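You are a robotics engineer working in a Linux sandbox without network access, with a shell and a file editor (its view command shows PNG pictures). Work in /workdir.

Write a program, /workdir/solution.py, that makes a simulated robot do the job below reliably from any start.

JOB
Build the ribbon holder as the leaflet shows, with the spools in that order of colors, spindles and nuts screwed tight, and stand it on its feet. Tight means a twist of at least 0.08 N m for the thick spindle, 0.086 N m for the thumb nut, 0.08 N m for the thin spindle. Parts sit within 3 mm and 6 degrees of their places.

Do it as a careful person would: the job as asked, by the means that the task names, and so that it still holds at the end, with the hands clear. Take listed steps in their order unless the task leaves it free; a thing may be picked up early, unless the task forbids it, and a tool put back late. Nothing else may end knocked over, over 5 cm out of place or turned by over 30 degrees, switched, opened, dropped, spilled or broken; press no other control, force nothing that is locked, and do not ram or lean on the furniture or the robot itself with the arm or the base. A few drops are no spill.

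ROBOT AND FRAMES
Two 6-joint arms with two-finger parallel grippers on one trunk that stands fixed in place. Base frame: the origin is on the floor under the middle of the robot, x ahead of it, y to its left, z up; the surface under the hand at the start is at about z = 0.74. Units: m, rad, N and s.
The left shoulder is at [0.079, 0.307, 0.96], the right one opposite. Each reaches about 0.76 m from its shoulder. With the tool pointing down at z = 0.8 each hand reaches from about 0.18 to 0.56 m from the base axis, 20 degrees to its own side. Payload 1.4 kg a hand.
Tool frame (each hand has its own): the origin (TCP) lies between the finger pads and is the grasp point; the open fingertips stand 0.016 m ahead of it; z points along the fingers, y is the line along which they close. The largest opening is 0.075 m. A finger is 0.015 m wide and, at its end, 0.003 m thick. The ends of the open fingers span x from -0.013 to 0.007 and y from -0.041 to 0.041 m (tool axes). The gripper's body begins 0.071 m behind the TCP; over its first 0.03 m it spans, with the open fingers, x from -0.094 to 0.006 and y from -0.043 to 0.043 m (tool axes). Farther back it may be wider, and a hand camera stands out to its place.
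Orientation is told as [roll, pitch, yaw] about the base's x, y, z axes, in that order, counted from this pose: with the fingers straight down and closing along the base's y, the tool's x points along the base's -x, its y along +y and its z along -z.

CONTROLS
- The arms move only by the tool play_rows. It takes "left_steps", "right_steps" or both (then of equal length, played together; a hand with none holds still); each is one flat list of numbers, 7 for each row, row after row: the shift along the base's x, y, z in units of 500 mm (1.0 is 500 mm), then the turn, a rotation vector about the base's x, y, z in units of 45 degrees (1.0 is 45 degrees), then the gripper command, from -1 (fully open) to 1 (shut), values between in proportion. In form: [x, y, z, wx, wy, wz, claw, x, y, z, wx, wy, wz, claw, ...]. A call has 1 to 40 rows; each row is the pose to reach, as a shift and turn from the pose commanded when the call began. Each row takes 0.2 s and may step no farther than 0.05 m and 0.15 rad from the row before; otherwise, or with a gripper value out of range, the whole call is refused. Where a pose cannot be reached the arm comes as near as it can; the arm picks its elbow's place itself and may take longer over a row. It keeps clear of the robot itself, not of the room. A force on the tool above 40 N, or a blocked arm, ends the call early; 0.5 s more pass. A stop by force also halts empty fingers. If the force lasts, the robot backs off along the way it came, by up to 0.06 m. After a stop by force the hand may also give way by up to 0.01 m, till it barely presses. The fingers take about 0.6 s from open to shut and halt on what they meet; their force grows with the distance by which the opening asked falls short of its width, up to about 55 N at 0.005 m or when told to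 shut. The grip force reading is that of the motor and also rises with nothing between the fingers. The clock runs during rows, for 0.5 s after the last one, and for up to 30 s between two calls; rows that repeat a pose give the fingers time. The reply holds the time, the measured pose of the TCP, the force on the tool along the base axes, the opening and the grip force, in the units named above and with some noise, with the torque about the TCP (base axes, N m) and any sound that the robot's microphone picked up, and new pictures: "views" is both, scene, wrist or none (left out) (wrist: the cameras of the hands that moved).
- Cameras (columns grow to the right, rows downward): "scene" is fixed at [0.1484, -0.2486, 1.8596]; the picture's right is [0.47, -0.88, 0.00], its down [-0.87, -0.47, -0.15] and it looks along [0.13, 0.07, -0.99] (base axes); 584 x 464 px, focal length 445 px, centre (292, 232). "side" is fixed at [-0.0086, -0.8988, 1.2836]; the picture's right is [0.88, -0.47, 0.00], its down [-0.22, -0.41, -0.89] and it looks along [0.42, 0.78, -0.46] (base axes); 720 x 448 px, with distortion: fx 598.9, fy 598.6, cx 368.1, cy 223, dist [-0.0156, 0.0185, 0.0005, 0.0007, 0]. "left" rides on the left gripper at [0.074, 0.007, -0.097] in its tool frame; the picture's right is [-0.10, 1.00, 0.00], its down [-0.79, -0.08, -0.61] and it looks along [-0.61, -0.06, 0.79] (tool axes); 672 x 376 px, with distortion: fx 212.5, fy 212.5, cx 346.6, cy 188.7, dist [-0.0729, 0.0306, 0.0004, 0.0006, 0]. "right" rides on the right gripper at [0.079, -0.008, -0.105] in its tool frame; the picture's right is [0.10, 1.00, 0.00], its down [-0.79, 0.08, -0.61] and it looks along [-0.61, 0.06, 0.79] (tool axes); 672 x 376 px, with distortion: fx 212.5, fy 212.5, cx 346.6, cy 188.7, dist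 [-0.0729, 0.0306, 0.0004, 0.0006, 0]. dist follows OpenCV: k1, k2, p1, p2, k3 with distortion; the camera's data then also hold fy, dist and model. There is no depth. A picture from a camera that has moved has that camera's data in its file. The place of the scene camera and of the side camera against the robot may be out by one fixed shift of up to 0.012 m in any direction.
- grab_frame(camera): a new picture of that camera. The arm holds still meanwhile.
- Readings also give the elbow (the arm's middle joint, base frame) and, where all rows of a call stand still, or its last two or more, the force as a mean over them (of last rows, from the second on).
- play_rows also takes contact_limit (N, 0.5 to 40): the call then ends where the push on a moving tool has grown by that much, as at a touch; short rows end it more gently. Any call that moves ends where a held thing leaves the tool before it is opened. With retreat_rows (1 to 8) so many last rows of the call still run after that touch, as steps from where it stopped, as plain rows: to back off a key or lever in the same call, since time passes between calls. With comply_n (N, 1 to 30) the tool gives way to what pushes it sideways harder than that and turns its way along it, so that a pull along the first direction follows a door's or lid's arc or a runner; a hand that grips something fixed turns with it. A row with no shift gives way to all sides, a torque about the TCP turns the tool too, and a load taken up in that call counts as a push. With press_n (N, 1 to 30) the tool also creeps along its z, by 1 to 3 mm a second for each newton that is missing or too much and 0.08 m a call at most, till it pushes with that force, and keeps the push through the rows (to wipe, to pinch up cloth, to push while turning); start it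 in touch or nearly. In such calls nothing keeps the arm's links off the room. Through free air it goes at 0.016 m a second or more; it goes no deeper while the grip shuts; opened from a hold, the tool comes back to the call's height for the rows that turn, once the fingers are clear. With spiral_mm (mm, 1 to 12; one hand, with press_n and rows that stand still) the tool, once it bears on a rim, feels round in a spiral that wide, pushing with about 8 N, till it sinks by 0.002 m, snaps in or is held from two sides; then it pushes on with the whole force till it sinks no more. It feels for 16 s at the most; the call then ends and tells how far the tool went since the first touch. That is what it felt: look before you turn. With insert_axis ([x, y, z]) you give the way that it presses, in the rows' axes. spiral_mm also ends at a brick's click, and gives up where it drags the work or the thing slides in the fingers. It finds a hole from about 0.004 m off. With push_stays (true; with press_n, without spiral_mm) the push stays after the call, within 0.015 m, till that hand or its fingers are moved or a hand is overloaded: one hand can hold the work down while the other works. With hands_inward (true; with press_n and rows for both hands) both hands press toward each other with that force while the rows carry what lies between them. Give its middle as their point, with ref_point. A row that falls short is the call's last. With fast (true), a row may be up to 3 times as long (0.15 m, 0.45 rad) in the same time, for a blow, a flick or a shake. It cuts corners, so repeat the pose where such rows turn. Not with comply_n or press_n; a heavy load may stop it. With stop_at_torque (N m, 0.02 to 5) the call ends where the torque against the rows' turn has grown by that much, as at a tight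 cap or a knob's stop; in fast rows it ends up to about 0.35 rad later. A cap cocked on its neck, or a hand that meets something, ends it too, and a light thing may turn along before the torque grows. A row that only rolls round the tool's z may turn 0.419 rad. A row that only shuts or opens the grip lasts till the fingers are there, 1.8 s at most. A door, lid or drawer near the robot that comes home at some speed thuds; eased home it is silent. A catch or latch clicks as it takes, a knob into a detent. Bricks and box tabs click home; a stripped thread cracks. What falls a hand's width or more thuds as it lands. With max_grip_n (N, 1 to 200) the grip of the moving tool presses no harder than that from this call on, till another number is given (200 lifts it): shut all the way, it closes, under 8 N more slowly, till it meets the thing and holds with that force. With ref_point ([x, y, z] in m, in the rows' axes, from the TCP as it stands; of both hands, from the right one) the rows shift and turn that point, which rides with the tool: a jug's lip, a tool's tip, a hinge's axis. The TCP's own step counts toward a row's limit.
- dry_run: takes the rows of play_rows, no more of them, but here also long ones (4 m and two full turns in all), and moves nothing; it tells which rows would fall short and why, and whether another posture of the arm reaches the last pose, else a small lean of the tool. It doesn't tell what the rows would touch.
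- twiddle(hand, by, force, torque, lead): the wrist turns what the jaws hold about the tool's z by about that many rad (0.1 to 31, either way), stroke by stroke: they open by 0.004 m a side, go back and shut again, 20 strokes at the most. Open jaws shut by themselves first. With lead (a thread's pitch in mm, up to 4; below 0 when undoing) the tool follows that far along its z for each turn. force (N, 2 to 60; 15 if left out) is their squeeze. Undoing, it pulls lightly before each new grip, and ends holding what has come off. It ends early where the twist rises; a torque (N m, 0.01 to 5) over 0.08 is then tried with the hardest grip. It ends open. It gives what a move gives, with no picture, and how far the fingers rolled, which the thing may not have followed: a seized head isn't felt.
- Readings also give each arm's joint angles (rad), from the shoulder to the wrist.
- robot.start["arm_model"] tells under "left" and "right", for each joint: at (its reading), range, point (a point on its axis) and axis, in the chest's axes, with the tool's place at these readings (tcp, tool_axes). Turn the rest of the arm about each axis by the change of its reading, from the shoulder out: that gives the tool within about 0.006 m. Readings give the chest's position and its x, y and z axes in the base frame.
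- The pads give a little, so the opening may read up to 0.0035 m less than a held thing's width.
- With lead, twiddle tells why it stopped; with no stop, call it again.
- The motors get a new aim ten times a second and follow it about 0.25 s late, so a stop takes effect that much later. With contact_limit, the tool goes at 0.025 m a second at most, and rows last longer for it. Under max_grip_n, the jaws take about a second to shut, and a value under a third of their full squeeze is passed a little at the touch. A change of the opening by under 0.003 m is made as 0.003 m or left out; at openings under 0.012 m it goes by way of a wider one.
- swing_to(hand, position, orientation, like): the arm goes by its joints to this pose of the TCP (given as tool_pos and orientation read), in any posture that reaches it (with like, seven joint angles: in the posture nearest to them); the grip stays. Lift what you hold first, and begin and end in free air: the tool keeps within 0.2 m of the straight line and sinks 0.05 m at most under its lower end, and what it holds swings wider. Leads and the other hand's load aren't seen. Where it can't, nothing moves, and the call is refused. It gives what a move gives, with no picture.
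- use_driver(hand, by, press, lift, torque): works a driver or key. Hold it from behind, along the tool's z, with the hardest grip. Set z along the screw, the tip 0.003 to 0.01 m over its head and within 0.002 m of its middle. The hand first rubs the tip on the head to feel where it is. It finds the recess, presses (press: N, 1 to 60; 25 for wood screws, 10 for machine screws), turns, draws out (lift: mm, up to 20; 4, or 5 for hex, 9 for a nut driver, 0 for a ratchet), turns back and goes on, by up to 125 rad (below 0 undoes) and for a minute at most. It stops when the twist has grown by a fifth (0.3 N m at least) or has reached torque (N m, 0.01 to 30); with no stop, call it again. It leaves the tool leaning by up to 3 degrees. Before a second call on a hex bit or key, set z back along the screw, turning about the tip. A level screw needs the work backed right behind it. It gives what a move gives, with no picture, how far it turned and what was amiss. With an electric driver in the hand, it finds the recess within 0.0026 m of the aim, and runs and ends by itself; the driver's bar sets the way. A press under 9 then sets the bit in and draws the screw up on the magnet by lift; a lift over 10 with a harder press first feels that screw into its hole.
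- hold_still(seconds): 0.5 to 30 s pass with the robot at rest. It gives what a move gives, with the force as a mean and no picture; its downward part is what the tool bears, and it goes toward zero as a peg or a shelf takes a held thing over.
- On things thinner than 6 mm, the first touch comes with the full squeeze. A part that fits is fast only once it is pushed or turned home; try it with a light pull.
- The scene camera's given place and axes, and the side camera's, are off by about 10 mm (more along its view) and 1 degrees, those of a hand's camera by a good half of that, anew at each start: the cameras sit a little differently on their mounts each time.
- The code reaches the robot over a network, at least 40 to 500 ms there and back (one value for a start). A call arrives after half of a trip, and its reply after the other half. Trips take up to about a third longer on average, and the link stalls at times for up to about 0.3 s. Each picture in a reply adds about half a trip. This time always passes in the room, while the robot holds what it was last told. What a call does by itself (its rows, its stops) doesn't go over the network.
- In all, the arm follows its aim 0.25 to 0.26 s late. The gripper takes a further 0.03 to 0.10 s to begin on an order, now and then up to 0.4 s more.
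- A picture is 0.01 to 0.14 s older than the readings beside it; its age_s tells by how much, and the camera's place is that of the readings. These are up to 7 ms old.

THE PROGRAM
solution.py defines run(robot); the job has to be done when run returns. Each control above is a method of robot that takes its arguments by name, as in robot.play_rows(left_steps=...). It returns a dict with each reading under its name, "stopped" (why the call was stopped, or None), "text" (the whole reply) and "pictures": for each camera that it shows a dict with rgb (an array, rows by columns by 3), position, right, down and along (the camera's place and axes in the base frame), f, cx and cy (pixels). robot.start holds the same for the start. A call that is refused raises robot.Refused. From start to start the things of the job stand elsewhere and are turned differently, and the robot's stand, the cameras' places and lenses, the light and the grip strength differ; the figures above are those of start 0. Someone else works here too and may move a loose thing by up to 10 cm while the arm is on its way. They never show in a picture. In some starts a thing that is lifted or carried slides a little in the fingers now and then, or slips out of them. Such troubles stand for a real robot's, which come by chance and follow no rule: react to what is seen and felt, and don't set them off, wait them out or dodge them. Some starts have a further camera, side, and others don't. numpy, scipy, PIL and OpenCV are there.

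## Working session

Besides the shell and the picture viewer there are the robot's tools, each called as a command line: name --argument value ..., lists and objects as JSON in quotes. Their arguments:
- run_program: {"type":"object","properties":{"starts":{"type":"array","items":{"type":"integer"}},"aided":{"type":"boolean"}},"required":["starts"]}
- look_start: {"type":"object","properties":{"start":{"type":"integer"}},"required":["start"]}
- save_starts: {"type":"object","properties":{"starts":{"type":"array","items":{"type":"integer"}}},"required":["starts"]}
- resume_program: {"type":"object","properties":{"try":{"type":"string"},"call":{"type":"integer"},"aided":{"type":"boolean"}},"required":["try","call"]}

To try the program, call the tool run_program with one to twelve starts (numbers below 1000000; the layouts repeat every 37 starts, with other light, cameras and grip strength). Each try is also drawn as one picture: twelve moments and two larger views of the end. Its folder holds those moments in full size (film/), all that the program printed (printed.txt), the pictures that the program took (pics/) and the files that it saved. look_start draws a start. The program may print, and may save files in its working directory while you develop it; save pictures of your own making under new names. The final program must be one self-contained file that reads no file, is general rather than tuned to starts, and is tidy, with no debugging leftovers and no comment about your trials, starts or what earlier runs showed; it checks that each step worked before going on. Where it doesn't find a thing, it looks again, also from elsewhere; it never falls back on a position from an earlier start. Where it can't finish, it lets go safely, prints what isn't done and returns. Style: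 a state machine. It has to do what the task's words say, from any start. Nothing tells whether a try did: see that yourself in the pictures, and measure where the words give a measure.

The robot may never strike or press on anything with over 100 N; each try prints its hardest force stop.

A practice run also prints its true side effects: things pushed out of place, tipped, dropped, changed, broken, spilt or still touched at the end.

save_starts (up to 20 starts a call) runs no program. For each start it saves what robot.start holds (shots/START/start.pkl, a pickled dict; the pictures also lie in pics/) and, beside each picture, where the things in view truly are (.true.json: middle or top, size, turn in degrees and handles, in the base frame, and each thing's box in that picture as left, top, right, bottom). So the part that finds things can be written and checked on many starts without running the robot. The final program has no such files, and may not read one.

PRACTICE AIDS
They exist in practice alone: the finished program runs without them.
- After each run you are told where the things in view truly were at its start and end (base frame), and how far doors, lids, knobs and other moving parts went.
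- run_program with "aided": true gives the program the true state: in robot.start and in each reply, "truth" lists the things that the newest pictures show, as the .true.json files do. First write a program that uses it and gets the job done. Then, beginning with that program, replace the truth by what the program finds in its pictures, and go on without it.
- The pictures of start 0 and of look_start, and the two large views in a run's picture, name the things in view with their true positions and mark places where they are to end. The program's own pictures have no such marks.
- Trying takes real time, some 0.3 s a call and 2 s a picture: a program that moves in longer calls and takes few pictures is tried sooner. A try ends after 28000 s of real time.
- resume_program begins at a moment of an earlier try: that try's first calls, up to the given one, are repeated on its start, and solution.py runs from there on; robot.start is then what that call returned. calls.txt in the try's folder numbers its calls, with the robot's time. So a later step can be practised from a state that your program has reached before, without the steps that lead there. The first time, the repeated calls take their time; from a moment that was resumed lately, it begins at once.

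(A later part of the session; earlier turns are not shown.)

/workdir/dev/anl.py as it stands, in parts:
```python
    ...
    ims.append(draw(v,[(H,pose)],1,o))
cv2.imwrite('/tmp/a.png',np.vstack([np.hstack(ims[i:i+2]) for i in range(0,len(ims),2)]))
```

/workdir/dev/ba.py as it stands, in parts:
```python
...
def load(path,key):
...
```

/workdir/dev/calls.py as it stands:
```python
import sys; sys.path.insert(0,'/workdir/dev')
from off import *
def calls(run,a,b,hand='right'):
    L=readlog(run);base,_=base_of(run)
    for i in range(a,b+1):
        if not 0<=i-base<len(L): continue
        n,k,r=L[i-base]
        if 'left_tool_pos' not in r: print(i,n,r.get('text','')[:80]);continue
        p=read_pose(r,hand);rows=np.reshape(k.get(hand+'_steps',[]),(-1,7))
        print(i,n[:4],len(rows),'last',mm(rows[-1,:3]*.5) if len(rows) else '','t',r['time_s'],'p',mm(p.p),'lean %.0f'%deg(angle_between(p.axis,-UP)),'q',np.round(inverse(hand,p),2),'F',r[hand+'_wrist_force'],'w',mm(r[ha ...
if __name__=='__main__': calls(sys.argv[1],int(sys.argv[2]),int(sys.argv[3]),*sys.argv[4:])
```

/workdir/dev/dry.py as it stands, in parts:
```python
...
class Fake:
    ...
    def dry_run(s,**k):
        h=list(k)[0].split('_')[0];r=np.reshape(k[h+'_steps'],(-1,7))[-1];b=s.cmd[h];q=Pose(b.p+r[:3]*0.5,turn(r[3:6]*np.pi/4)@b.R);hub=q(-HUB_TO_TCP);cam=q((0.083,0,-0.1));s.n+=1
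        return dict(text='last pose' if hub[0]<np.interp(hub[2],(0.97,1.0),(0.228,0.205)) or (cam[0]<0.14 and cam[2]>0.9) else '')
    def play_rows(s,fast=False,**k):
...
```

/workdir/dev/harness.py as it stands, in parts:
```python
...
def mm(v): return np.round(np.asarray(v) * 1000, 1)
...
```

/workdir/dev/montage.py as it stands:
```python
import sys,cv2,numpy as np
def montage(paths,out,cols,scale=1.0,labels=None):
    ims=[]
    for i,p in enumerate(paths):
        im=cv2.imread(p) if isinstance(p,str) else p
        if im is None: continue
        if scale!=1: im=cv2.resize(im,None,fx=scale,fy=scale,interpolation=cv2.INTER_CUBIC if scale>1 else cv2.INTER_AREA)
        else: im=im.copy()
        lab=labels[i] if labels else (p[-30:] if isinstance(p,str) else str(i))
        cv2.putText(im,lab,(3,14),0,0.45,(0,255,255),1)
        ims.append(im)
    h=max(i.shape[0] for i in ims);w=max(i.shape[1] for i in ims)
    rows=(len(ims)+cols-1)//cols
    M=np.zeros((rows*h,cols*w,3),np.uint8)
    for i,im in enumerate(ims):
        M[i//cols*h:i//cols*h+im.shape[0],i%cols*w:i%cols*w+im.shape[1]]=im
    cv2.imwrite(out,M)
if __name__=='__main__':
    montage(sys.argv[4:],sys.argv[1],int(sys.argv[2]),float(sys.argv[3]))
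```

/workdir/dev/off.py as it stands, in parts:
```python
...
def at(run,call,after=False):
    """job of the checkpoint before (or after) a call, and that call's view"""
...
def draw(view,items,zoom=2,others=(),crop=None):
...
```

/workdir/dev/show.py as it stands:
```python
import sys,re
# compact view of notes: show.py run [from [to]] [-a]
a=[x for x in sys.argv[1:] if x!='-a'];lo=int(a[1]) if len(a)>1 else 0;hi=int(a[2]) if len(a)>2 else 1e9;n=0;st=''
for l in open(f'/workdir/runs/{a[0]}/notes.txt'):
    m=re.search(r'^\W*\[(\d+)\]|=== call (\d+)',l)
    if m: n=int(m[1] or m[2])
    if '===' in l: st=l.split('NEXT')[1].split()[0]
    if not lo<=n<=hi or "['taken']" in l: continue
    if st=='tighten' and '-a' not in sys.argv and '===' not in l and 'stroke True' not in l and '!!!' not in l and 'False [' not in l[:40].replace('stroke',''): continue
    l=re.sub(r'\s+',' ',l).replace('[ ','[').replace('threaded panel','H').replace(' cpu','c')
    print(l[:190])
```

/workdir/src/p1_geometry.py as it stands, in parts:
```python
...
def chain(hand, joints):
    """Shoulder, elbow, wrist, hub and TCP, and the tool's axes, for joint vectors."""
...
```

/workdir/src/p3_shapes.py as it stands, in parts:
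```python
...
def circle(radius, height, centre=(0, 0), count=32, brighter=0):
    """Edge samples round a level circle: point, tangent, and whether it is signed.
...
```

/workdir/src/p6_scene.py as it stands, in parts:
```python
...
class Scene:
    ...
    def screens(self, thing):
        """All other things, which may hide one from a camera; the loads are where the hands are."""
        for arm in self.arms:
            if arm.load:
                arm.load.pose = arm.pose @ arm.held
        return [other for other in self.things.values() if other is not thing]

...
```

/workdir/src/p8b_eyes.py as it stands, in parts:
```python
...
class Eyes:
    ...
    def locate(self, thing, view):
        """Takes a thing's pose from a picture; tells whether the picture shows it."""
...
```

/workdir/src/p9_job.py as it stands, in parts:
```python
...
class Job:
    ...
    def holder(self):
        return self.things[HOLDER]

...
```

run_program --starts '[0,1,2,3,4,5]' --aided true

```text
start 0: the program ran to its end; ended at 88 s after 451 calls; force stops 0; side effects: none; picture: runs/035_start0/film.png
truly, at the start (base frame, m): threaded end panel middle [0.416, -0.16, 0.755], turned -91.0 degrees; broad ribbon spool middle [0.468, -0.015, 0.765], turned -87.0 degrees; broad ribbon spool middle [0.299, -0.114, 0.765], turned -2.0 degrees; broad ribbon spool middle [0.43, 0.249, 0.765], turned 138.0 degrees; narrow ribbon spool middle [0.546, -0.08, 0.759], turned 7.0 degrees; narrow ribbon spool middle [0.244, 0.266, 0.758], turned 164.0 degrees; narrow ribbon spool middle [0.492, 0.067, 0.759], turned 159.0 degrees; narrow ribbon spool middle [0.556, 0.148, 0.759], turned 87.0 degrees; narrow ribbon spool middle [0.404, 0.118, 0.759], turned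 -105.0 degrees; cross rail middle [0.3, -0.518, 0.815], turned -91.0 degrees; plain end panel middle [0.431, -0.46, 0.794], turned -91.0 degrees; thick spindle middle [0.302, -0.418, 0.822], turned -91.0 degrees; thumb nut middle [0.548, -0.222, 0.757], turned 29.0 degrees; thin spindle middle [0.301, -0.468, 0.822], turned -91.0 degrees; thumb nut middle [0.495, -0.415, 0.757], turned 100.0 degrees; ribbon holder project board middle [0.431, -0.16, 0.752], turned -91.0 degrees
truly, at the end (base frame, m): threaded end panel middle [0.416, -0.16, 0.755], turned -91.0 degrees; broad ribbon spool middle [0.468, -0.015, 0.765], turned -87.0 degrees; broad ribbon spool middle [0.299, -0.114, 0.765], turned -2.0 degrees; broad ribbon spool middle [0.43, 0.249, 0.765], turned 138.0 degrees; narrow ribbon spool middle [0.546, -0.08, 0.759], turned 7.0 degrees; narrow ribbon spool middle [0.244, 0.266, 0.758], turned 164.0 degrees; narrow ribbon spool middle [0.492, 0.067, 0.759], turned 159.0 degrees; narrow ribbon spool middle [0.556, 0.148, 0.759], turned 87.0 degrees; narrow ribbon spool middle [0.404, 0.118, 0.759], turned -105.0 degrees; cross rail middle [0.3, -0.518, 0.815], turned -91.0 degrees; plain end panel middle [0.431, -0.46, 0.794], turned -91.0 degrees; thick spindle middle [0.302, -0.418, 0.822], turned -91.0 degrees; thumb nut middle [0.548, -0.222, 0.757], turned 29.0 degrees; thin spindle middle [0.301, -0.468, 0.822], turned -91.0 degrees; thumb nut middle [0.495, -0.415, 0.757], turned 100.0 degrees; ribbon holder project board middle [0.431, -0.16, 0.752], turned -91.0 degrees
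every row is in reach

start 1: the program ran to its end; ended at 26 s after 450 calls; force stops 0; side effects: none; picture: runs/035_start1/film.png
truly, at the start (base frame, m): threaded end panel middle [0.531, -0.114, 0.755], turned -90.0 degrees; broad ribbon spool middle [0.467, 0.049, 0.765], turned 80.0 degrees; broad ribbon spool middle [0.62, 0.205, 0.765], turned 12.0 degrees; broad ribbon spool middle [0.61, 0.048, 0.765], turned -25.0 degrees; narrow ribbon spool middle [0.358, -0.18, 0.759], turned 75.0 degrees; narrow ribbon spool middle [0.36, 0.094, 0.759], turned -147.0 degrees; narrow ribbon spool middle [0.515, 0.339, 0.756], turned 8.0 degrees; narrow ribbon spool middle [0.537, 0.256, 0.759], turned -99.0 degrees; narrow ribbon spool middle [0.348, 0.281, 0.757], turned -178.0 degrees; cross rail middle [0.422, -0.474, 0.815], turned -90.0 degrees; plain end panel middle [0.552, -0.414, 0.794], turned -90.0 degrees; thick spindle middle [0.422, -0.374, 0.822], turned -90.0 degrees; thumb nut middle [0.464, -0.306, 0.757], turned 132.0 degrees; thin spindle middle [0.422, -0.424, 0.822], turned -90.0 degrees; thumb nut middle [0.672, -0.141, 0.757], turned 46.0 degrees; ribbon holder project board middle [0.546, -0.114, 0.752], turned -90.0 degrees
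truly, at the end (base frame, m): threaded end panel middle [0.531, -0.114, 0.755], turned -90.0 degrees; broad ribbon spool middle [0.467, 0.049, 0.765], turned 80.0 degrees; broad ribbon spool middle [0.62, 0.205, 0.765], turned 12.0 degrees; broad ribbon spool middle [0.61, 0.048, 0.765], turned -25.0 degrees; narrow ribbon spool middle [0.358, -0.18, 0.759], turned 75.0 degrees; narrow ribbon spool middle [0.36, 0.094, 0.759], turned -147.0 degrees; narrow ribbon spool middle [0.515, 0.339, 0.756], turned 8.0 degrees; narrow ribbon spool middle [0.537, 0.256, 0.759], turned -99.0 degrees; narrow ribbon spool middle [0.348, 0.281, 0.757], turned -178.0 degrees; cross rail middle [0.422, -0.474, 0.815], turned -90.0 degrees; plain end panel middle [0.552, -0.414, 0.794], turned -90.0 degrees; thick spindle middle [0.422, -0.374, 0.822], turned -90.0 degrees; thumb nut middle [0.464, -0.306, 0.757], turned 132.0 degrees; thin spindle middle [0.422, -0.424, 0.822], turned -90.0 degrees; thumb nut middle [0.672, -0.141, 0.757], turned 46.0 degrees; ribbon holder project board middle [0.546, -0.114, 0.752], turned -90.0 degrees

start 2: the program ran to its end; ended at 111 s after 450 calls; force stops 0; side effects: none; picture: runs/035_start2/film.png
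truly, at the start (base frame, m): threaded end panel middle [0.485, 0.01, 0.755], turned -90.0 degrees; broad ribbon spool middle [0.563, 0.142, 0.765], turned 178.0 degrees; broad ribbon spool middle [0.31, 0.422, 0.765], turned 153.0 degrees; broad ribbon spool middle [0.441, 0.423, 0.765], turned -86.0 degrees; narrow ribbon spool middle [0.504, 0.222, 0.759], turned -145.0 degrees; narrow ribbon spool middle [0.534, 0.462, 0.756], turned 177.0 degrees; narrow ribbon spool middle [0.651, 0.234, 0.759], turned -97.0 degrees; narrow ribbon spool middle [0.41, 0.308, 0.759], turned 101.0 degrees; narrow ribbon spool middle [0.638, 0.1, 0.759], turned -169.0 degrees; cross rail middle [0.377, -0.351, 0.815], turned -90.0 degrees; plain end panel middle [0.507, -0.29, 0.794], turned -90.0 degrees; thick spindle middle [0.376, -0.251, 0.822], turned -90.0 degrees; thumb nut middle [0.447, -0.22, 0.757], turned -155.0 degrees; thin spindle middle [0.377, -0.301, 0.822], turned -90.0 degrees; thumb nut middle [0.345, 0.014, 0.757], turned 147.0 degrees; ribbon holder project board middle [0.5, 0.01, 0.752], turned -90.0 degrees
truly, at the end (base frame, m): threaded end panel middle [0.485, 0.01, 0.755], turned -90.0 degrees; broad ribbon spool middle [0.563, 0.142, 0.765], turned 178.0 degrees; broad ribbon spool middle [0.31, 0.422, 0.765], turned 153.0 degrees; broad ribbon spool middle [0.441, 0.423, 0.765], turned -86.0 degrees; narrow ribbon spool middle [0.504, 0.222, 0.759], turned -145.0 degrees; narrow ribbon spool middle [0.534, 0.462, 0.756], turned 177.0 degrees; narrow ribbon spool middle [0.651, 0.234, 0.759], turned -97.0 degrees; narrow ribbon spool middle [0.41, 0.308, 0.759], turned 101.0 degrees; narrow ribbon spool middle [0.638, 0.1, 0.759], turned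 -169.0 degrees; cross rail middle [0.377, -0.351, 0.815], turned -90.0 degrees; plain end panel middle [0.507, -0.29, 0.794], turned -90.0 degrees; thick spindle middle [0.376, -0.251, 0.822], turned -90.0 degrees; thumb nut middle [0.447, -0.22, 0.757], turned -155.0 degrees; thin spindle middle [0.377, -0.301, 0.822], turned -90.0 degrees; thumb nut middle [0.345, 0.014, 0.757], turned 147.0 degrees; ribbon holder project board middle [0.5, 0.01, 0.752], turned -90.0 degrees

start 3: the program ran to its end; ended at 67 s after 450 calls; force stops 0; side effects: none; picture: runs/035_start3/film.png
truly, at the start (base frame, m): threaded end panel middle [0.48, 0.088, 0.755], turned -91.0 degrees; broad ribbon spool middle [0.296, 0.289, 0.763], turned -30.0 degrees; broad ribbon spool middle [0.437, 0.229, 0.765], turned -107.0 degrees; broad ribbon spool middle [0.638, 0.235, 0.765], turned 128.0 degrees; narrow ribbon spool middle [0.318, 0.127, 0.759], turned 36.0 degrees; narrow ribbon spool middle [0.39, 0.51, 0.759], turned -117.0 degrees; narrow ribbon spool middle [0.63, 0.354, 0.759], turned -14.0 degrees; narrow ribbon spool middle [0.388, 0.312, 0.759], turned 97.0 degrees; narrow ribbon spool middle [0.543, 0.279, 0.759], turned -140.0 degrees; cross rail middle [0.365, -0.271, 0.815], turned -91.0 degrees; plain end panel middle [0.496, -0.212, 0.794], turned -91.0 degrees; thick spindle middle [0.366, -0.171, 0.822], turned -91.0 degrees; thumb nut middle [0.422, -0.228, 0.757], turned -26.0 degrees; thin spindle middle [0.366, -0.221, 0.822], turned -91.0 degrees; thumb nut middle [0.291, -0.237, 0.751], turned 126.0 degrees; ribbon holder project board middle [0.495, 0.088, 0.752], turned -91.0 degrees
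truly, at the end (base frame, m): threaded end panel middle [0.48, 0.088, 0.755], turned -91.0 degrees; broad ribbon spool middle [0.296, 0.289, 0.763], turned -30.0 degrees; broad ribbon spool middle [0.437, 0.229, 0.765], turned -107.0 degrees; broad ribbon spool middle [0.638, 0.235, 0.765], turned 128.0 degrees; narrow ribbon spool middle [0.318, 0.127, 0.759], turned 36.0 degrees; narrow ribbon spool middle [0.39, 0.51, 0.759], turned -117.0 degrees; narrow ribbon spool middle [0.63, 0.354, 0.759], turned -14.0 degrees; narrow ribbon spool middle [0.388, 0.312, 0.759], turned 97.0 degrees; narrow ribbon spool middle [0.543, 0.279, 0.759], turned -140.0 degrees; cross rail middle [0.365, -0.271, 0.815], turned -91.0 degrees; plain end panel middle [0.496, -0.212, 0.794], turned -91.0 degrees; thick spindle middle [0.366, -0.171, 0.822], turned -91.0 degrees; thumb nut middle [0.422, -0.228, 0.757], turned -26.0 degrees; thin spindle middle [0.366, -0.221, 0.822], turned -91.0 degrees; thumb nut middle [0.291, -0.237, 0.751], turned 126.0 degrees; ribbon holder project board middle [0.495, 0.088, 0.752], turned -91.0 degrees

start 4: the program ran to its end; ended at 27 s after 450 calls; force stops 0; side effects: none; picture: runs/035_start4/film.png
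truly, at the start (base frame, m): threaded end panel middle [0.408, 0.036, 0.755], turned -86.0 degrees; broad ribbon spool middle [0.569, 0.16, 0.765], turned 149.0 degrees; broad ribbon spool middle [0.259, 0.433, 0.765], turned -126.0 degrees; broad ribbon spool middle [0.361, 0.38, 0.765], turned -107.0 degrees; narrow ribbon spool middle [0.262, -0.086, 0.759], turned 131.0 degrees; narrow ribbon spool middle [0.508, 0.391, 0.759], turned -20.0 degrees; narrow ribbon spool middle [0.544, 0.275, 0.759], turned -93.0 degrees; narrow ribbon spool middle [0.443, 0.233, 0.759], turned 141.0 degrees; narrow ribbon spool middle [0.313, 0.015, 0.759], turned 104.0 degrees; cross rail middle [0.323, -0.331, 0.815], turned -86.0 degrees; plain end panel middle [0.448, -0.262, 0.794], turned -86.0 degrees; thick spindle middle [0.316, -0.231, 0.822], turned -86.0 degrees; thumb nut middle [0.294, 0.103, 0.757], turned -17.0 degrees; thin spindle middle [0.319, -0.281, 0.822], turned -86.0 degrees; thumb nut middle [0.235, -0.16, 0.751], turned 103.0 degrees; ribbon holder project board middle [0.423, 0.037, 0.752], turned -86.0 degrees
truly, at the end (base frame, m): threaded end panel middle [0.408, 0.036, 0.755], turned -86.0 degrees; broad ribbon spool middle [0.569, 0.16, 0.765], turned 149.0 degrees; broad ribbon spool middle [0.259, 0.433, 0.765], turned -126.0 degrees; broad ribbon spool middle [0.361, 0.38, 0.765], turned -107.0 degrees; narrow ribbon spool middle [0.262, -0.086, 0.759], turned 131.0 degrees; narrow ribbon spool middle [0.508, 0.391, 0.759], turned -20.0 degrees; narrow ribbon spool middle [0.544, 0.275, 0.759], turned -93.0 degrees; narrow ribbon spool middle [0.443, 0.233, 0.759], turned 141.0 degrees; narrow ribbon spool middle [0.313, 0.015,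 0.759], turned 104.0 degrees; cross rail middle [0.323, -0.331, 0.815], turned -86.0 degrees; plain end panel middle [0.448, -0.262, 0.794], turned -86.0 degrees; thick spindle middle [0.316, -0.231, 0.822], turned -86.0 degrees; thumb nut middle [0.294, 0.103, 0.757], turned -17.0 degrees; thin spindle middle [0.319, -0.281, 0.822], turned -86.0 degrees; thumb nut middle [0.235, -0.16, 0.751], turned 103.0 degrees; ribbon holder project board middle [0.423, 0.037, 0.752], turned -86.0 degrees

start 5: the program ran to its end; ended at 89 s after 450 calls; force stops 0; side effects: none; picture: runs/035_start5/film.png
truly, at the start (base frame, m): threaded end panel middle [0.424, 0.036, 0.755], turned -91.0 degrees; broad ribbon spool middle [0.582, 0.318, 0.765], turned 103.0 degrees; broad ribbon spool middle [0.598, 0.232, 0.765], turned 59.0 degrees; broad ribbon spool middle [0.409, 0.399, 0.765], turned -106.0 degrees; narrow ribbon spool middle [0.49, 0.195, 0.759], turned -41.0 degrees; narrow ribbon spool middle [0.249, 0.169, 0.758], turned -113.0 degrees; narrow ribbon spool middle [0.374, 0.277, 0.759], turned -170.0 degrees; narrow ribbon spool middle [0.298, 0.28, 0.759], turned 15.0 degrees; narrow ribbon spool middle [0.331, 0.099, 0.759], turned 145.0 degrees; cross rail middle [0.305, -0.321, 0.815], turned -91.0 degrees; plain end panel middle [0.437, -0.265, 0.794], turned -91.0 degrees; thick spindle middle [0.308, -0.222, 0.822], turned -91.0 degrees; thumb nut middle [0.574, 0.031, 0.757], turned -55.0 degrees; thin spindle middle [0.307, -0.271, 0.822], turned -91.0 degrees; thumb nut middle [0.505, -0.043, 0.757], turned 126.0 degrees; ribbon holder project board middle [0.439, 0.035, 0.752], turned -91.0 degrees
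truly, at the end (base frame, m): threaded end panel middle [0.424, 0.036, 0.755], turned -91.0 degrees; broad ribbon spool middle [0.582, 0.318, 0.765], turned 103.0 degrees; broad ribbon spool middle [0.598, 0.232, 0.765], turned 59.0 degrees; broad ribbon spool middle [0.409, 0.399, 0.765], turned -106.0 degrees; narrow ribbon spool middle [0.49, 0.195, 0.759], turned -41.0 degrees; narrow ribbon spool middle [0.249, 0.169, 0.758], turned -113.0 degrees; narrow ribbon spool middle [0.374, 0.277, 0.759], turned -170.0 degrees; narrow ribbon spool middle [0.298, 0.28, 0.759], turned 15.0 degrees; narrow ribbon spool middle [0.331, 0.099, 0.759], turned 145.0 degrees; cross rail middle [0.305, -0.321, 0.815], turned -91.0 degrees; plain end panel middle [0.437, -0.265, 0.794], turned -91.0 degrees; thick spindle middle [0.308, -0.222, 0.822], turned -91.0 degrees; thumb nut middle [0.574, 0.031, 0.757], turned -55.0 degrees; thin spindle middle [0.307, -0.271, 0.822], turned -91.0 degrees; thumb nut middle [0.505, -0.043, 0.757], turned 126.0 degrees; ribbon holder project board middle [0.439, 0.035, 0.752], turned -91.0 degrees
```

```bash
cd /workdir; cat > dev/t.py <<'E'
from off import *
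import collections,re
D=sum([pickle.load(open(f,'rb')) for f in glob.glob('/workdir/runs/035*/body.pkl')],[])
print(collections.Counter(re.sub(r'[-\d.]+','#',t)[:110] for q,t in D).most_common(6))
Q=np.array([q for q,t in D if 'REFUSED' not in t]);y=np.array(['last pose' in t or 'row 2' in t for q,t in D if 'REFUSED' not in t]);print(len(y),y.mean())
pts,ax=chain('right',Q);tcp=pts[-1]
pickle.dump((Q,y),open('/tmp/body.pkl','wb'))
im=np.full((820,1260,3),255,np.uint8)
hub=pts[3]
for k,(P,nm) in enumerate(((hub,'hub'),(tcp+ax@np.array([-0.044,0,-0.1]),'palm'),(tcp+ax@np.array([0.079,0,-0.105]),'cam'))):
    for p,b in zip(P,y):
        c=(0,0,255) if b else (0,170,0)
        cv2.circle(im,(int(k*420+(p[0]-0.05)*1200),int(20+(0.3-p[1])*430)),1,c,-1)
        cv2.circle(im,(int(k*420+(p[0]-0.05)*1200),int(810-(p[2]-0.8)*1100)),1,c,-1)
    for x in (0.1,0.15,0.2,0.25,0.3): cv2.putText(im,str(x),(int(k*420+(x-0.05)*1200),12),0,0.35,(0,0,0))
    for z in (0.85,0.9,0.95,1.0,1.05,1.1): cv2.putText(im,str(z),(k*420,int(810-(z-0.8)*1100)),0,0.35,(0,0,0))
    for yy in (0.2,0,-0.2,-0.4): cv2.putText(im,str(yy),(k*420,int(20+(0.3-yy)*430)),0,0.35,(0,0,0))
cv2.imwrite('/tmp/a.png',im)
E
python3 dev/t.py
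```

```text
[('every row is in reach', 2144), ("right hand would fall short: row # (row #: the arm would meet the robot's body; short by # m and # rad; no cle", 331), ('right hand would fall short: row # (row #: the arm would meet the other arm; short by # m and # rad; no clear ', 203), ('right hand would fall short: row # (row #: the arm would meet the other arm; short by # m and # rad; another p', 21), ("right hand would fall short: row # (row #: the arm would meet the robot's body; short by # m and # rad; anothe", 1)]
2700 0.20592592592592593
```

View /tmp/a.png

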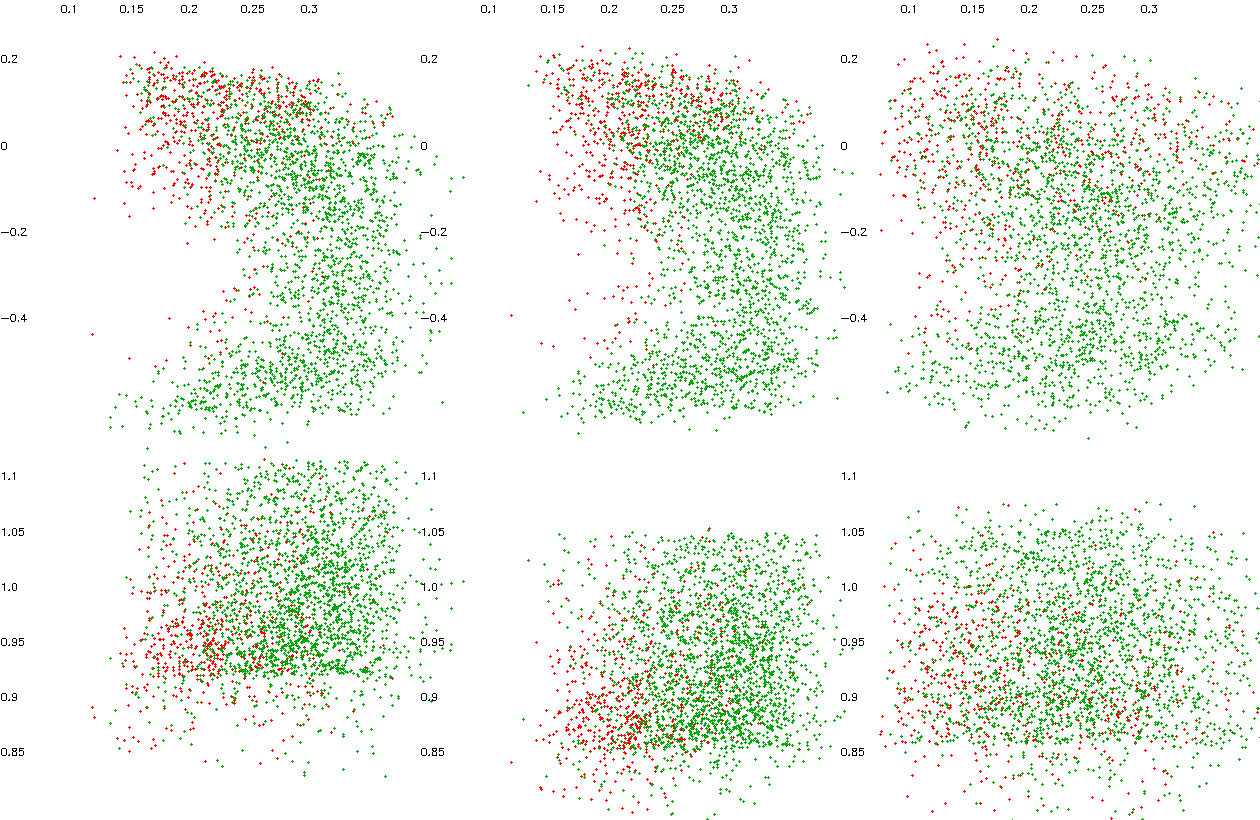

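```bash
cd /workdir; cat > dev/t.py <<'E'
from off import *
from scipy.optimize import minimize
D=[d for d in sum([pickle.load(open(f,'rb')) for f in glob.glob('/workdir/runs/035*/body.pkl')],[]) if 'other arm' not in d[1]]
Q=np.array([q for q,t in D]);y=np.array(['body' in t for q,t in D])
pts,ax=chain('right',Q);tcp=pts[-1]
def sd(P,xf,zt,yh,zb): 
    d=np.stack([P[...,0]-xf,np.maximum(P[...,2]-zt,zb-P[...,2]),abs(P[...,1])-yh],-1);return np.linalg.norm(np.maximum(d,0),axis=-1)+np.minimum(d.max(-1),0)
def gap(v):
    xf,zt,yh,zb,x0,w,z0,r,rc,rh=v
    bar=tcp[:,None]+np.einsum('nij,mj->nmi',ax,np.linspace((x0,-w,z0),(x0,w,z0),7))
    cam=tcp+ax@np.array([0.079,-0.008,-0.105]);body=tcp[:,None]+np.einsum('nij,mj->nmi',ax,np.linspace((-0.044,0,-0.1),(-0.044,0,-0.166),3))
    B=(xf,zt,yh,zb)
    return np.stack([sd(bar,*B).min(1)-r,sd(cam,*B)-rc,sd(body,*B).min(1)-rh])
def loss(v,s): 
    g=gap(v).min(0);return np.logaddexp(0,np.where(y,g,-g)/s).sum()+((v[7]-0.02)/0.003)**2
best=None
for w,z0 in ((0.05,-0.1),(0.09,-0.09),(0.0,-0.09)):
    v=np.array([0.16,0.92,0.4,0.8,-0.044,w,z0,0.02,0.0,0.04])
    for s in (0.01,0.004,0.002): o=minimize(lambda u:loss(u/100,s),v*100,method='Powell');v=o.x/100
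    g=gap(v);print(round(o.fun,1),v.round(3),'wrong',((g.min(0)<0)!=y).sum(),np.bincount(g[:,y].argmin(0)),'worst miss',np.sort(g.min(0)[y])[-5:].round(3),np.sort(g.min(0)[~y])[:3].round(3))
E
python3 dev/t.py
```

```text
451.0 [ 0.164  0.863  0.418  0.649 -0.008  0.033 -0.01   0.02  -0.82   0.067] wrong 74 [201   0 131] worst miss [0.035 0.039 0.048 0.056 0.065] [-0.037 -0.03  -0.024]
265.6 [ 0.166  0.852  0.423  0.649 -0.013  0.031 -0.006  0.022  0.009  0.063] wrong 74 [221  23  88] worst miss [0.013 0.013 0.013 0.013 0.022] [-0.028 -0.027 -0.017]
265.2 [ 0.168  0.854  0.424  0.581 -0.013  0.031 -0.006  0.021  0.007  0.061] wrong 73 [221  23  88] worst miss [0.013 0.013 0.013 0.013 0.022] [-0.028 -0.026 -0.016]
```

```bash
cd /workdir; cat > dev/t.py <<'E'
from off import *
from scipy.optimize import minimize
D=[d for d in sum([pickle.load(open(f,'rb')) for f in glob.glob('/workdir/runs/035*/body.pkl')],[]) if 'other arm' not in d[1]]
Q=np.array([q for q,t in D]);y=np.array(['body' in t for q,t in D])
pts,ax=chain('right',Q);tcp=pts[-1]
def sd(P,xf,zt,yh,zb): 
    d=np.stack([P[...,0]-xf,np.maximum(P[...,2]-zt,zb-P[...,2]),abs(P[...,1])-yh],-1);return np.linalg.norm(np.maximum(d,0),axis=-1)+np.minimum(d.max(-1),0)
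T=lambda P:tcp[:,None]+np.einsum('nij,mj->nmi',ax,np.array(P))
def gap(v):
    xf,zt,yh,xb,wb,zb0,zb1,xc,zc,rc,rh,rf,xa=v
    B=(xf,zt,yh,0.5)
    fing=T([(x,s*0.041,0.016) for s in(-1,1) for x in(-0.013,0.007)])
    palm=T([(x,s*wb,z) for s in(-1,0,1) for x in(xb,xa) for z in np.linspace(zb0,zb1,4)])
    cam=T(np.linspace((xc,-0.008,zc),(0,0,-0.12),4));body=T(np.linspace((-0.044,0,-0.1),(-0.044,0,-0.166),3))
    return np.stack([sd(fing,*B).min(1)-rf,sd(palm,*B).min(1),sd(cam,*B).min(1)-rc,sd(body,*B).min(1)-rh])
v0=np.array([0.165,0.86,0.42,-0.094,0.045,-0.07,-0.1,0.079,-0.105,0.02,0.04,0.0,0.006])
def loss(v,s): 
    g=gap(v).min(0);return np.logaddexp(0,np.where(y,g,-g)/s).sum()+(((v-v0)/0.02)**2).sum()
v=v0
for s in (0.006,0.003,0.0015): o=minimize(lambda u:loss(u/100,s),v*100,method='Powell');v=o.x/100
g=gap(v);G=g.min(0);print(round(o.fun,1),v.round(3),'wrong',((G<0)!=y).sum(),np.bincount(g[:,y].argmin(0)),'worst miss',np.sort(G[y])[-5:].round(3),np.sort(G[~y])[:3].round(3))
for i in np.argsort(-G*y)[:8]: print(mm(G[i]),mm(tcp[i]),'hub',mm(pts[3][i]),Q[i].round(2),D[i][1][70:110])
for i in np.argsort(G*~y)[:5]: print(mm(g[:,i]),mm(tcp[i]),'hub',mm(pts[3][i]),Q[i].round(2))
E
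python3 dev/t.py
```

```text
110.6 [ 0.167  0.866  0.43  -0.087  0.057 -0.042 -0.076  0.087 -0.124  0.007  0.022 -0.008  0.003] wrong 32 [139 168  22   3] worst miss [0.003 0.003 0.003 0.008 0.014] [-0.012 -0.012 -0.011]
13.5 [ 153.  -471.   864.7] hub [ 255.  -372.3  961.9] [-0.36  0.18  2.48  0.84  0.63 -1.01] t's body; short by 0.046 m and 0.14 rad;
7.6 [211.4  78.6 831.3] hub [188.9 116.4 997.6] [ 1.27  0.74  1.41  0.99 -0.   -0.84] t's body; short by 0.018 m and 0.07 rad;
3.3 [211.2 -66.6 843.8] hub [184.6   2.3 999.1] [ 1.18  0.39  1.96  0.92  0.13 -0.75] t's body; short by 0.01 m and 0.052 rad;
2.8 [ 190.5 -416.4  853.6] hub [ 269.3 -543.4  938.8] [-0.86  0.69  1.87  1.37 -0.11  0.11] t's body; short by 0.018 m and 0.087 rad
2.6 [188.2  89.9 800.3] hub [318.2  49.8 905.6] [ 0.93  0.97  1.39  1.03 -0.61  1.15] t's body; short by 0.005 m and 0.017 rad
2.2 [194.8   1.8 855.5] hub [ 226.3   32.5 1021.8] [ 1.11  0.47  1.74  0.93 -0.    0.33] t's body; short by 0.005 m and 0.017 rad
2.1 [199.4  19.7 836.3] hub [251.3 -43.3 987.7] [ 0.93  0.35  2.08  0.65 -0.23  1.82] t's body; short by 0.004 m and 0.017 rad
2.1 [281.4 -66.5 794.4] hub [209.6 -44.3 949.2] [ 1.04  0.38  2.24  0.48  0.19 -1.8 ] t's body; short by 0.004 m and 0.035 rad
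[-11.9   0.8  52.2  70.6] [ 187.3 -173.1  757.1] hub [293.8 -70.  844.3] [ 0.78  0.98  1.81  1.13 -0.01  0.01]
[-11.7  -2.   45.4  66.9] [ 188.4 -328.7  761.9] hub [ 287.6 -436.9  851.7] [-0.54  0.83  2.14  0.91 -0.2   0.21]
[-11.2   5.9  57.3  76.5] [ 187.2 -306.7  755.7] hub [ 304.1 -205.6  831.3] [ 0.37  0.93  2.11  0.93  0.26 -0.23]
[-9.3 13.5 33.5 73.1] [173.6 -55.5 762.7] hub [298.2 -25.3 877.4] [ 0.86  0.89  1.73  1.01 -0.32  0.54]
[57.6 -8.  65.3 29.8] [ 256.6 -332.8  755.5] hub [ 214.7 -420.   897.7] [-0.66  0.36  2.66  0.2  -0.33  1.35]
```

```bash
cd /workdir; grep -h "other arm" runs/03[34]*/notes.txt | wc -l; grep -h "out of reach" runs/03[34]*/notes.txt | sed -E 's/.*\(row [0-9]+: //; s/;.*//' | sort | uniq -c; n=$(grep -m1 '!!!' runs/034_start5/notes.txt | sed -E 's/.*\[([0-9]+)\] TR.*/\1/'); python3 dev/show.py 034_start5 $((n-32)) $((n+14)) -a | cut -c1-175 | grep -v ===; grep '!!!' runs/034_start[1234]/notes.txt | grep -v "lay_on\|from the side" | cut -c10-110
```

```text
0
     26 joint 4 at its end (1 is at the shoulder)
     29 the arm would meet the robot's body
 [728] locate r H True [307.3 -32. 762.7] yaw -96.5 tilt [-0.3 0.5] 0.68/170 TRUE [320 -34 755] y173.0 t0 
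 [731] grip r nut 1 t 2013.1 [349.4 -45.5 895.9] yaw -22.7 tilt [-0.4 -1.4] roll -109.9 aim-p [-2.2 0.4 2.2] open 26.9 F [1.7 1.4 0.3] Mz -0.04 
 [733] SAYS ['stopped in row 3 (right hand): the torque grew by the amount asked; the commanded pose is now the measured one'] 
 [733] stroke True t 2015.5 [352. -46.6 895.2] yaw -33.1 tilt [-1. -3.5] roll -98.8 aim-p [0. 0. 0.] open 26.9 F [0.5 3.1 2.9] Mz -0.16 
 threaded [322 -34 755] y171.0 t0 | thumb nut [361 -47 885] y32.0 t0 | thumb nut [505 -43 757] y126.0 t0 
 [734] locate r H True [311.5 -29.4 762. ] yaw -98.5 tilt [-0. 0.8] 0.82/124 TRUE [322 -34 755] y171.0 t0 
 [739] locate r H True [312.9 -30.4 762.7] yaw -98.9 tilt [-0.2 -0.1] 0.91/87 TRUE [322 -33 755] y171.0 t0 
 [739] height nut 1 -0.0 1.00/40 
 [743] locate r nut 2 True [493.4 -39.6 763.1] yaw 0.0 tilt [0. 0.] 1.00/42 TRUE [505 -43 757] y126.0 t0 
 [746] grip r nut 2 t 2048.0 [492.7 -36.8 766.1] yaw 104.8 tilt [-0.1 0.2] roll 100.8 aim-p [-0.1 -0.1 1.2] open 26.7 F [-3.1 -1.5 0.3] Mz -0.03 
 [750] gauge nut 2 [-3.1 -0.4 2.9] axis [0.0025 0.0001 -1. ] 0.87/30 0.80/30 
 [750] locate r H True [322.5 -30.4 763. ] yaw -98.7 tilt [0. 0.2] 0.60/70 TRUE [322 -33 755] y171.0 t0 
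 [751] settled [-1.1 0.8 -0.1] [0. -0. 0.2] 
 [753] sink 0.9 [-0.5 0.2 -0.9] 
 [755] sink 4.6 [0.6 0.6 -4.6] 
 [756] stroke False t 2087.1 [265.2 -35.7 904.4] yaw 116.6 tilt [-1.3 4.6] roll 106.4 aim-p [17.4 7.2 -9.9] open 26.7 F [-1.3 -0.6 6.7] Mz 0.03 
!!! [760] TROUBLE tighten ['nut 2'] the fingers missed the nut 2 
 [765] locate r H True [313.4 -29.7 762.8] yaw -99.2 tilt [-0. 0.2] 0.97/74 TRUE [323 -33 755] y171.0 t0 
 [767] locate r H True [312.1 -32.9 761.6] yaw -99.1 tilt [-0.3 0.8] 0.14/42 0.86/236 TRUE [323 -33 755] y171.0 t0 
 [769] locate r H True [311. -31.3 761.5] yaw -99.1 tilt [-0.2 0.5] 0.14/42 0.75/226 TRUE [323 -33 755] y171.0 t0 
 [772] locate l H True [309.2 -31.1 760.7] yaw -99.5 tilt [-0.1 0.8] 0.26/42 0.91/292 TRUE [323 -33 755] y171.0 t0 
 [774] locate l H True [308.3 -29.5 761.1] yaw -99.5 tilt [-0.4 1.1] 0.26/42 0.86/268 TRUE [323 -33 755] y171.0 t0 
 [774] height nut 2 None 0.31/42 
!!! [774] TROUBLE check_part ['nut 2'] the nut 2 is not at its place 
start1/notes.txt:!!! [1139] TROUBLE place_holder [] the holder met something on its way: stopped in r
start2/notes.txt:!!! [500] TROUBLE slip_on ['yellow'] the right arm was stopped: stopped in row 8 (ri
start2/notes.txt:!!! [513] TROUBLE check_part ['yellow'] the yellow is not at its place
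start3/notes.txt:!!! [699] TROUBLE take_part ['nut 2'] the right hand can't get at the nut 2
start3/notes.txt:!!! [829] TROUBLE stand_up [] play_rows was refused: row 7 steps farther than a row 
start3/notes.txt:!!! [837] TROUBLE stand_up [] play_rows was refused: row 9 steps farther than a row 
start4/notes.txt:!!! [88] TROUBLE place_holder ['thick'] the fingers missed the pink
start4/notes.txt:!!! [147] TROUBLE try_thread ['thick'] the thread of the thick didn't take
start4/notes.txt:!!! [758] TROUBLE take_part ['nut 2'] the right hand can't get at the nut 2
```

```bash
cd /workdir; cat > dev/t.py <<'E'
from off import *
ims=[]
for run,call in [('034_start5',750),('034_start5',734),('034_start5',739),('033_start55',702)]:
    job,v=at(run,call); job.eyes.locate(job.holder,v)
    ims.append(draw(v,[(job.holder,job.holder.pose)],1,job.scene.screens(job.holder)))
cv2.imwrite('/tmp/a.png',np.vstack([np.hstack(ims[:2]),np.hstack(ims[2:])]))
E
python3 dev/t.py; python3 dev/show.py 034_start2 494 522 | cut -c1-160 | grep -v ===; python3 dev/calls.py 034_start2 499 500;  python3 dev/show.py 034_start1 1132 1156 | cut -c1-160 | grep -v ===; python3 dev/calls.py 034_start1 1137 1139; python3 dev/show.py 034_start3 694 712 | cut -c1-160 | grep -v ===; python3 dev/show.py 034_start3 822 846 | cut -c1-160 | grep -v ===
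```

```text
 [495] locate r yellow True [411.7 29.6 782. ] yaw 0.0 tilt [0. 0.] TRUE [420 39 765] y168.0 t0 
 [498] grip r yellow t 1440.7 [413.7 27.8 779.7] yaw -30.0 tilt [-0.2 0.1] roll -101.3 aim-p [0.3 0.1 0.2] open 53.9 F [-1.4 -1.4 0.1] Mz -0.02 
 [500] SAYS ['heard: thud', 'stopped in row 8 (right hand): the held thing left the tool; the commanded pose is now the measured one'] 
!!! [500] TROUBLE slip_on ['yellow'] the right arm was stopped: stopped in row 8 (right hand): the held thing left the tool; the commanded pose is now the measu
 [503] locate r H True [353.2 -109. 763.9] yaw 15.8 tilt [-0.1 0.2] 1.00/64 1.00/64 0.79/276 TRUE [363 -99 755] y-73.0 t0 
 [505] locate r H True [353.8 -109. 762.3] yaw 15.9 tilt [0. 0.] 0.25/53 0.85/311 TRUE [363 -99 755] y-73.0 t0 
 [507] locate r H True [351.7 -104.5 762.1] yaw 15.9 tilt [-0.2 0.3] 0.04/49 0.79/326 TRUE [363 -99 755] y-73.0 t0 
 [510] locate l H True [353. -108.5 766.1] yaw 16.2 tilt [-0.9 0.6] 0.22/49 0.77/311 TRUE [363 -99 755] y-73.0 t0 
 [513] locate l H True [353.4 -112.3 763.6] yaw 16.1 tilt [0.1 0.6] 0.02/49 0.72/274 TRUE [363 -99 755] y-73.0 t0 
 [513] height yellow None 0.06/31 
!!! [513] TROUBLE check_part ['yellow'] the yellow is not at its place 
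 [517] locate r yellow True [385.5 -4.2 782. ] yaw 0.0 tilt [0. 0.] TRUE [393 3 765] y166.0 t0 
 [520] locate r yellow True [383.9 -4.4 782. ] yaw 0.0 tilt [0. 0.] TRUE [393 3 765] y166.0 t0 
499 play 7 last [-0.5 -0.3 29.8] t 1442.8 p [416.6  41.6 803. ] lean 2 q [ 0.85  0.95  1.15  1.01  0.01 -1.77] F [-0.3, -0.1, -1.5] w 53.9 
500 play 22 last [ -13.8 -167.2  129.2] t 1446.6 p [402.3  -4.6 960.2] lean 9 q [ 0.81  0.55  1.21  1.22  0.01 -1.57] F [2.1, 1.9, 0.4] w 33.9 stopped in row 8 (right hand):
 [1132] grip r H t 3038.0 [367.1 -130.3 901.1] yaw 167.1 tilt [-3.2 -13.7] roll 37.0 aim-p [1.2 -0.6 0.3] open 26.8 F [-1. 0.5 -0.2] Mz 0.02 
 [1136] SAYS ['stopped in row 11 (right hand): the held thing left the tool; the commanded pose is now the measured one'] 
 [1138] let go t 3052.8 [518.4 -123.8 897.8] yaw -159.1 tilt [5.4 -14.2] roll -3.5 aim-p [1.4 -0.4 -0.5] open 51.8 F [1.1 0.5 1.9] Mz 0.03 
!!! [1139] TROUBLE place_holder [] the holder met something on its way: stopped in row 11 (right hand): the held thing left the tool; the commanded pose is now 
 [1143] locate r H False [565.5 -130.3 761. ] yaw -114.2 tilt [0. 0.] 0.43/199 0.34/192 0.50/231 TRUE [456 -151 755] y130.0 t0 
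!!! [1143] TROUBLE stand_up [] the holder is not to be seen from the side 
 [1148] locate r H False [565.5 -130.3 761. ] yaw -114.2 tilt [-82.1 37. ] 0.11/237 0.02/113 0.25/191 TRUE [474 -154 755] y105.0 t0 
 [1148] locate r H False [565.5 -130.3 761. ] yaw -114.2 tilt [0. 0.] 0.19/168 0.26/194 0.22/195 TRUE [474 -154 755] y105.0 t0 
 [1150] locate r H False [565.5 -130.3 761. ] yaw -114.2 tilt [-82.1 37. ] 0.11/112 0.09/66 0.16/193 TRUE [474 -154 755] y105.0 t0 
 [1150] locate r H True [466.4 -169.6 760.3] yaw -164.4 tilt [0.2 0.2] 0.20/70 0.35/264 0.75/83 TRUE [474 -154 755] y105.0 t0 
 [1152] locate r H True [462.4 -158.1 760.6] yaw -164.4 tilt [0.3 0.3] 1.00/64 TRUE [474 -154 755] y105.0 t0 
1137 play 23 last [ 72.4   1.4 -20.9] t 3051.7 p [ 529.8 -116.6  902.6] lean 18 q [ 0.37  0.86  0.91  1.06 -0.02 -0.06] F [-1.7, -0.9, -0.1] w 0.0 
1138 play 1 last [0. 0. 0.] t 3052.8 p [ 529.7 -116.3  902.7] lean 18 q [ 0.37  0.85  0.91  1.06 -0.02 -0.06] F [1.1, 0.5, 1.9] w 51.8 
1139 play 7 last [-10.3  -3.   34. ] t 3055.0 p [ 521.2 -120.   931.6] lean 18 q [ 0.37  0.82  0.85  1.15 -0.02 -0.06] F [-1.1, -0.2, 0.0] w 51.8 
 [696] locate r H True [365.1 -57. 760.9] yaw -123.8 tilt [0.2 0.2] 0.83/84 TRUE [367 -52 755] y146.0 t0 
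 [696] height nut 1 0.5 0.93/42 
 [699] locate r nut 2 True [280.9 -242.6 756.8] yaw 150.6 tilt [-2.1 -41.9] 0.40/42 0.40/42 0.48/42 TRUE [291 -237 751] y126.0 t42 
!!! [699] TROUBLE take_part ['nut 2'] the right hand can't get at the nut 2 
 [822] led to [532.9 -52.8 761. ] yaw -106.1 tilt [0. 0.] guess [520.4 -58.5 761. ] yaw -106.3 tilt [0. 0.] 
 [825] locate r H True [522.1 -55.9 757.8] yaw -106.4 tilt [-0. 0.9] 0.78/180 TRUE [526 -47 755] y164.0 t0 
 [828] locate r H True [627.7 7.7 758.4] yaw -40.6 tilt [0.6 -0.4] 0.47/339 0.44/369 0.66/318 TRUE [526 -47 755] y164.0 t0 
!!! [829] TROUBLE stand_up [] play_rows was refused: row 7 steps farther than a row can; nothing moved 
 [832] locate l H False [627.7 7.7 758.4] yaw -40.6 tilt [-58.6 -68.3] 0.18/229 0.21/231 0.24/191 TRUE [526 -47 755] y164.0 t0 
 [832] locate l H True [522.6 -53.1 761.6] yaw -106.7 tilt [0.1 0.4] 0.19/307 0.40/288 0.90/207 TRUE [526 -47 755] y164.0 t0 
 [836] locate r H True [639.4 1.2 756.9] yaw -59.3 tilt [-0. 0.2] 0.47/301 0.49/338 0.55/333 TRUE [526 -47 755] y164.0 t0 
!!! [837] TROUBLE stand_up [] play_rows was refused: row 9 steps farther than a row can; nothing moved 
 [840] locate l H False [639.4 1.2 756.9] yaw -59.3 tilt [-77.4 -46. ] 0.18/205 0.22/204 0.25/209 TRUE [526 -47 755] y164.0 t0 
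 [840] locate l H True [522.3 -52.6 761.4] yaw -105.9 tilt [-0.4 -0.8] 0.18/254 0.24/206 0.83/215 TRUE [526 -47 755] y164.0 t0 
 [844] locate r H False [522.3 -52.6 761.4] yaw -105.9 tilt [-0.4 -0.8] 0.47/340 0.49/340 0.46/333 TRUE [526 -47 755] y164.0 t0 
!!! [844] TROUBLE stand_up [] the holder is not to be seen from the side 
```

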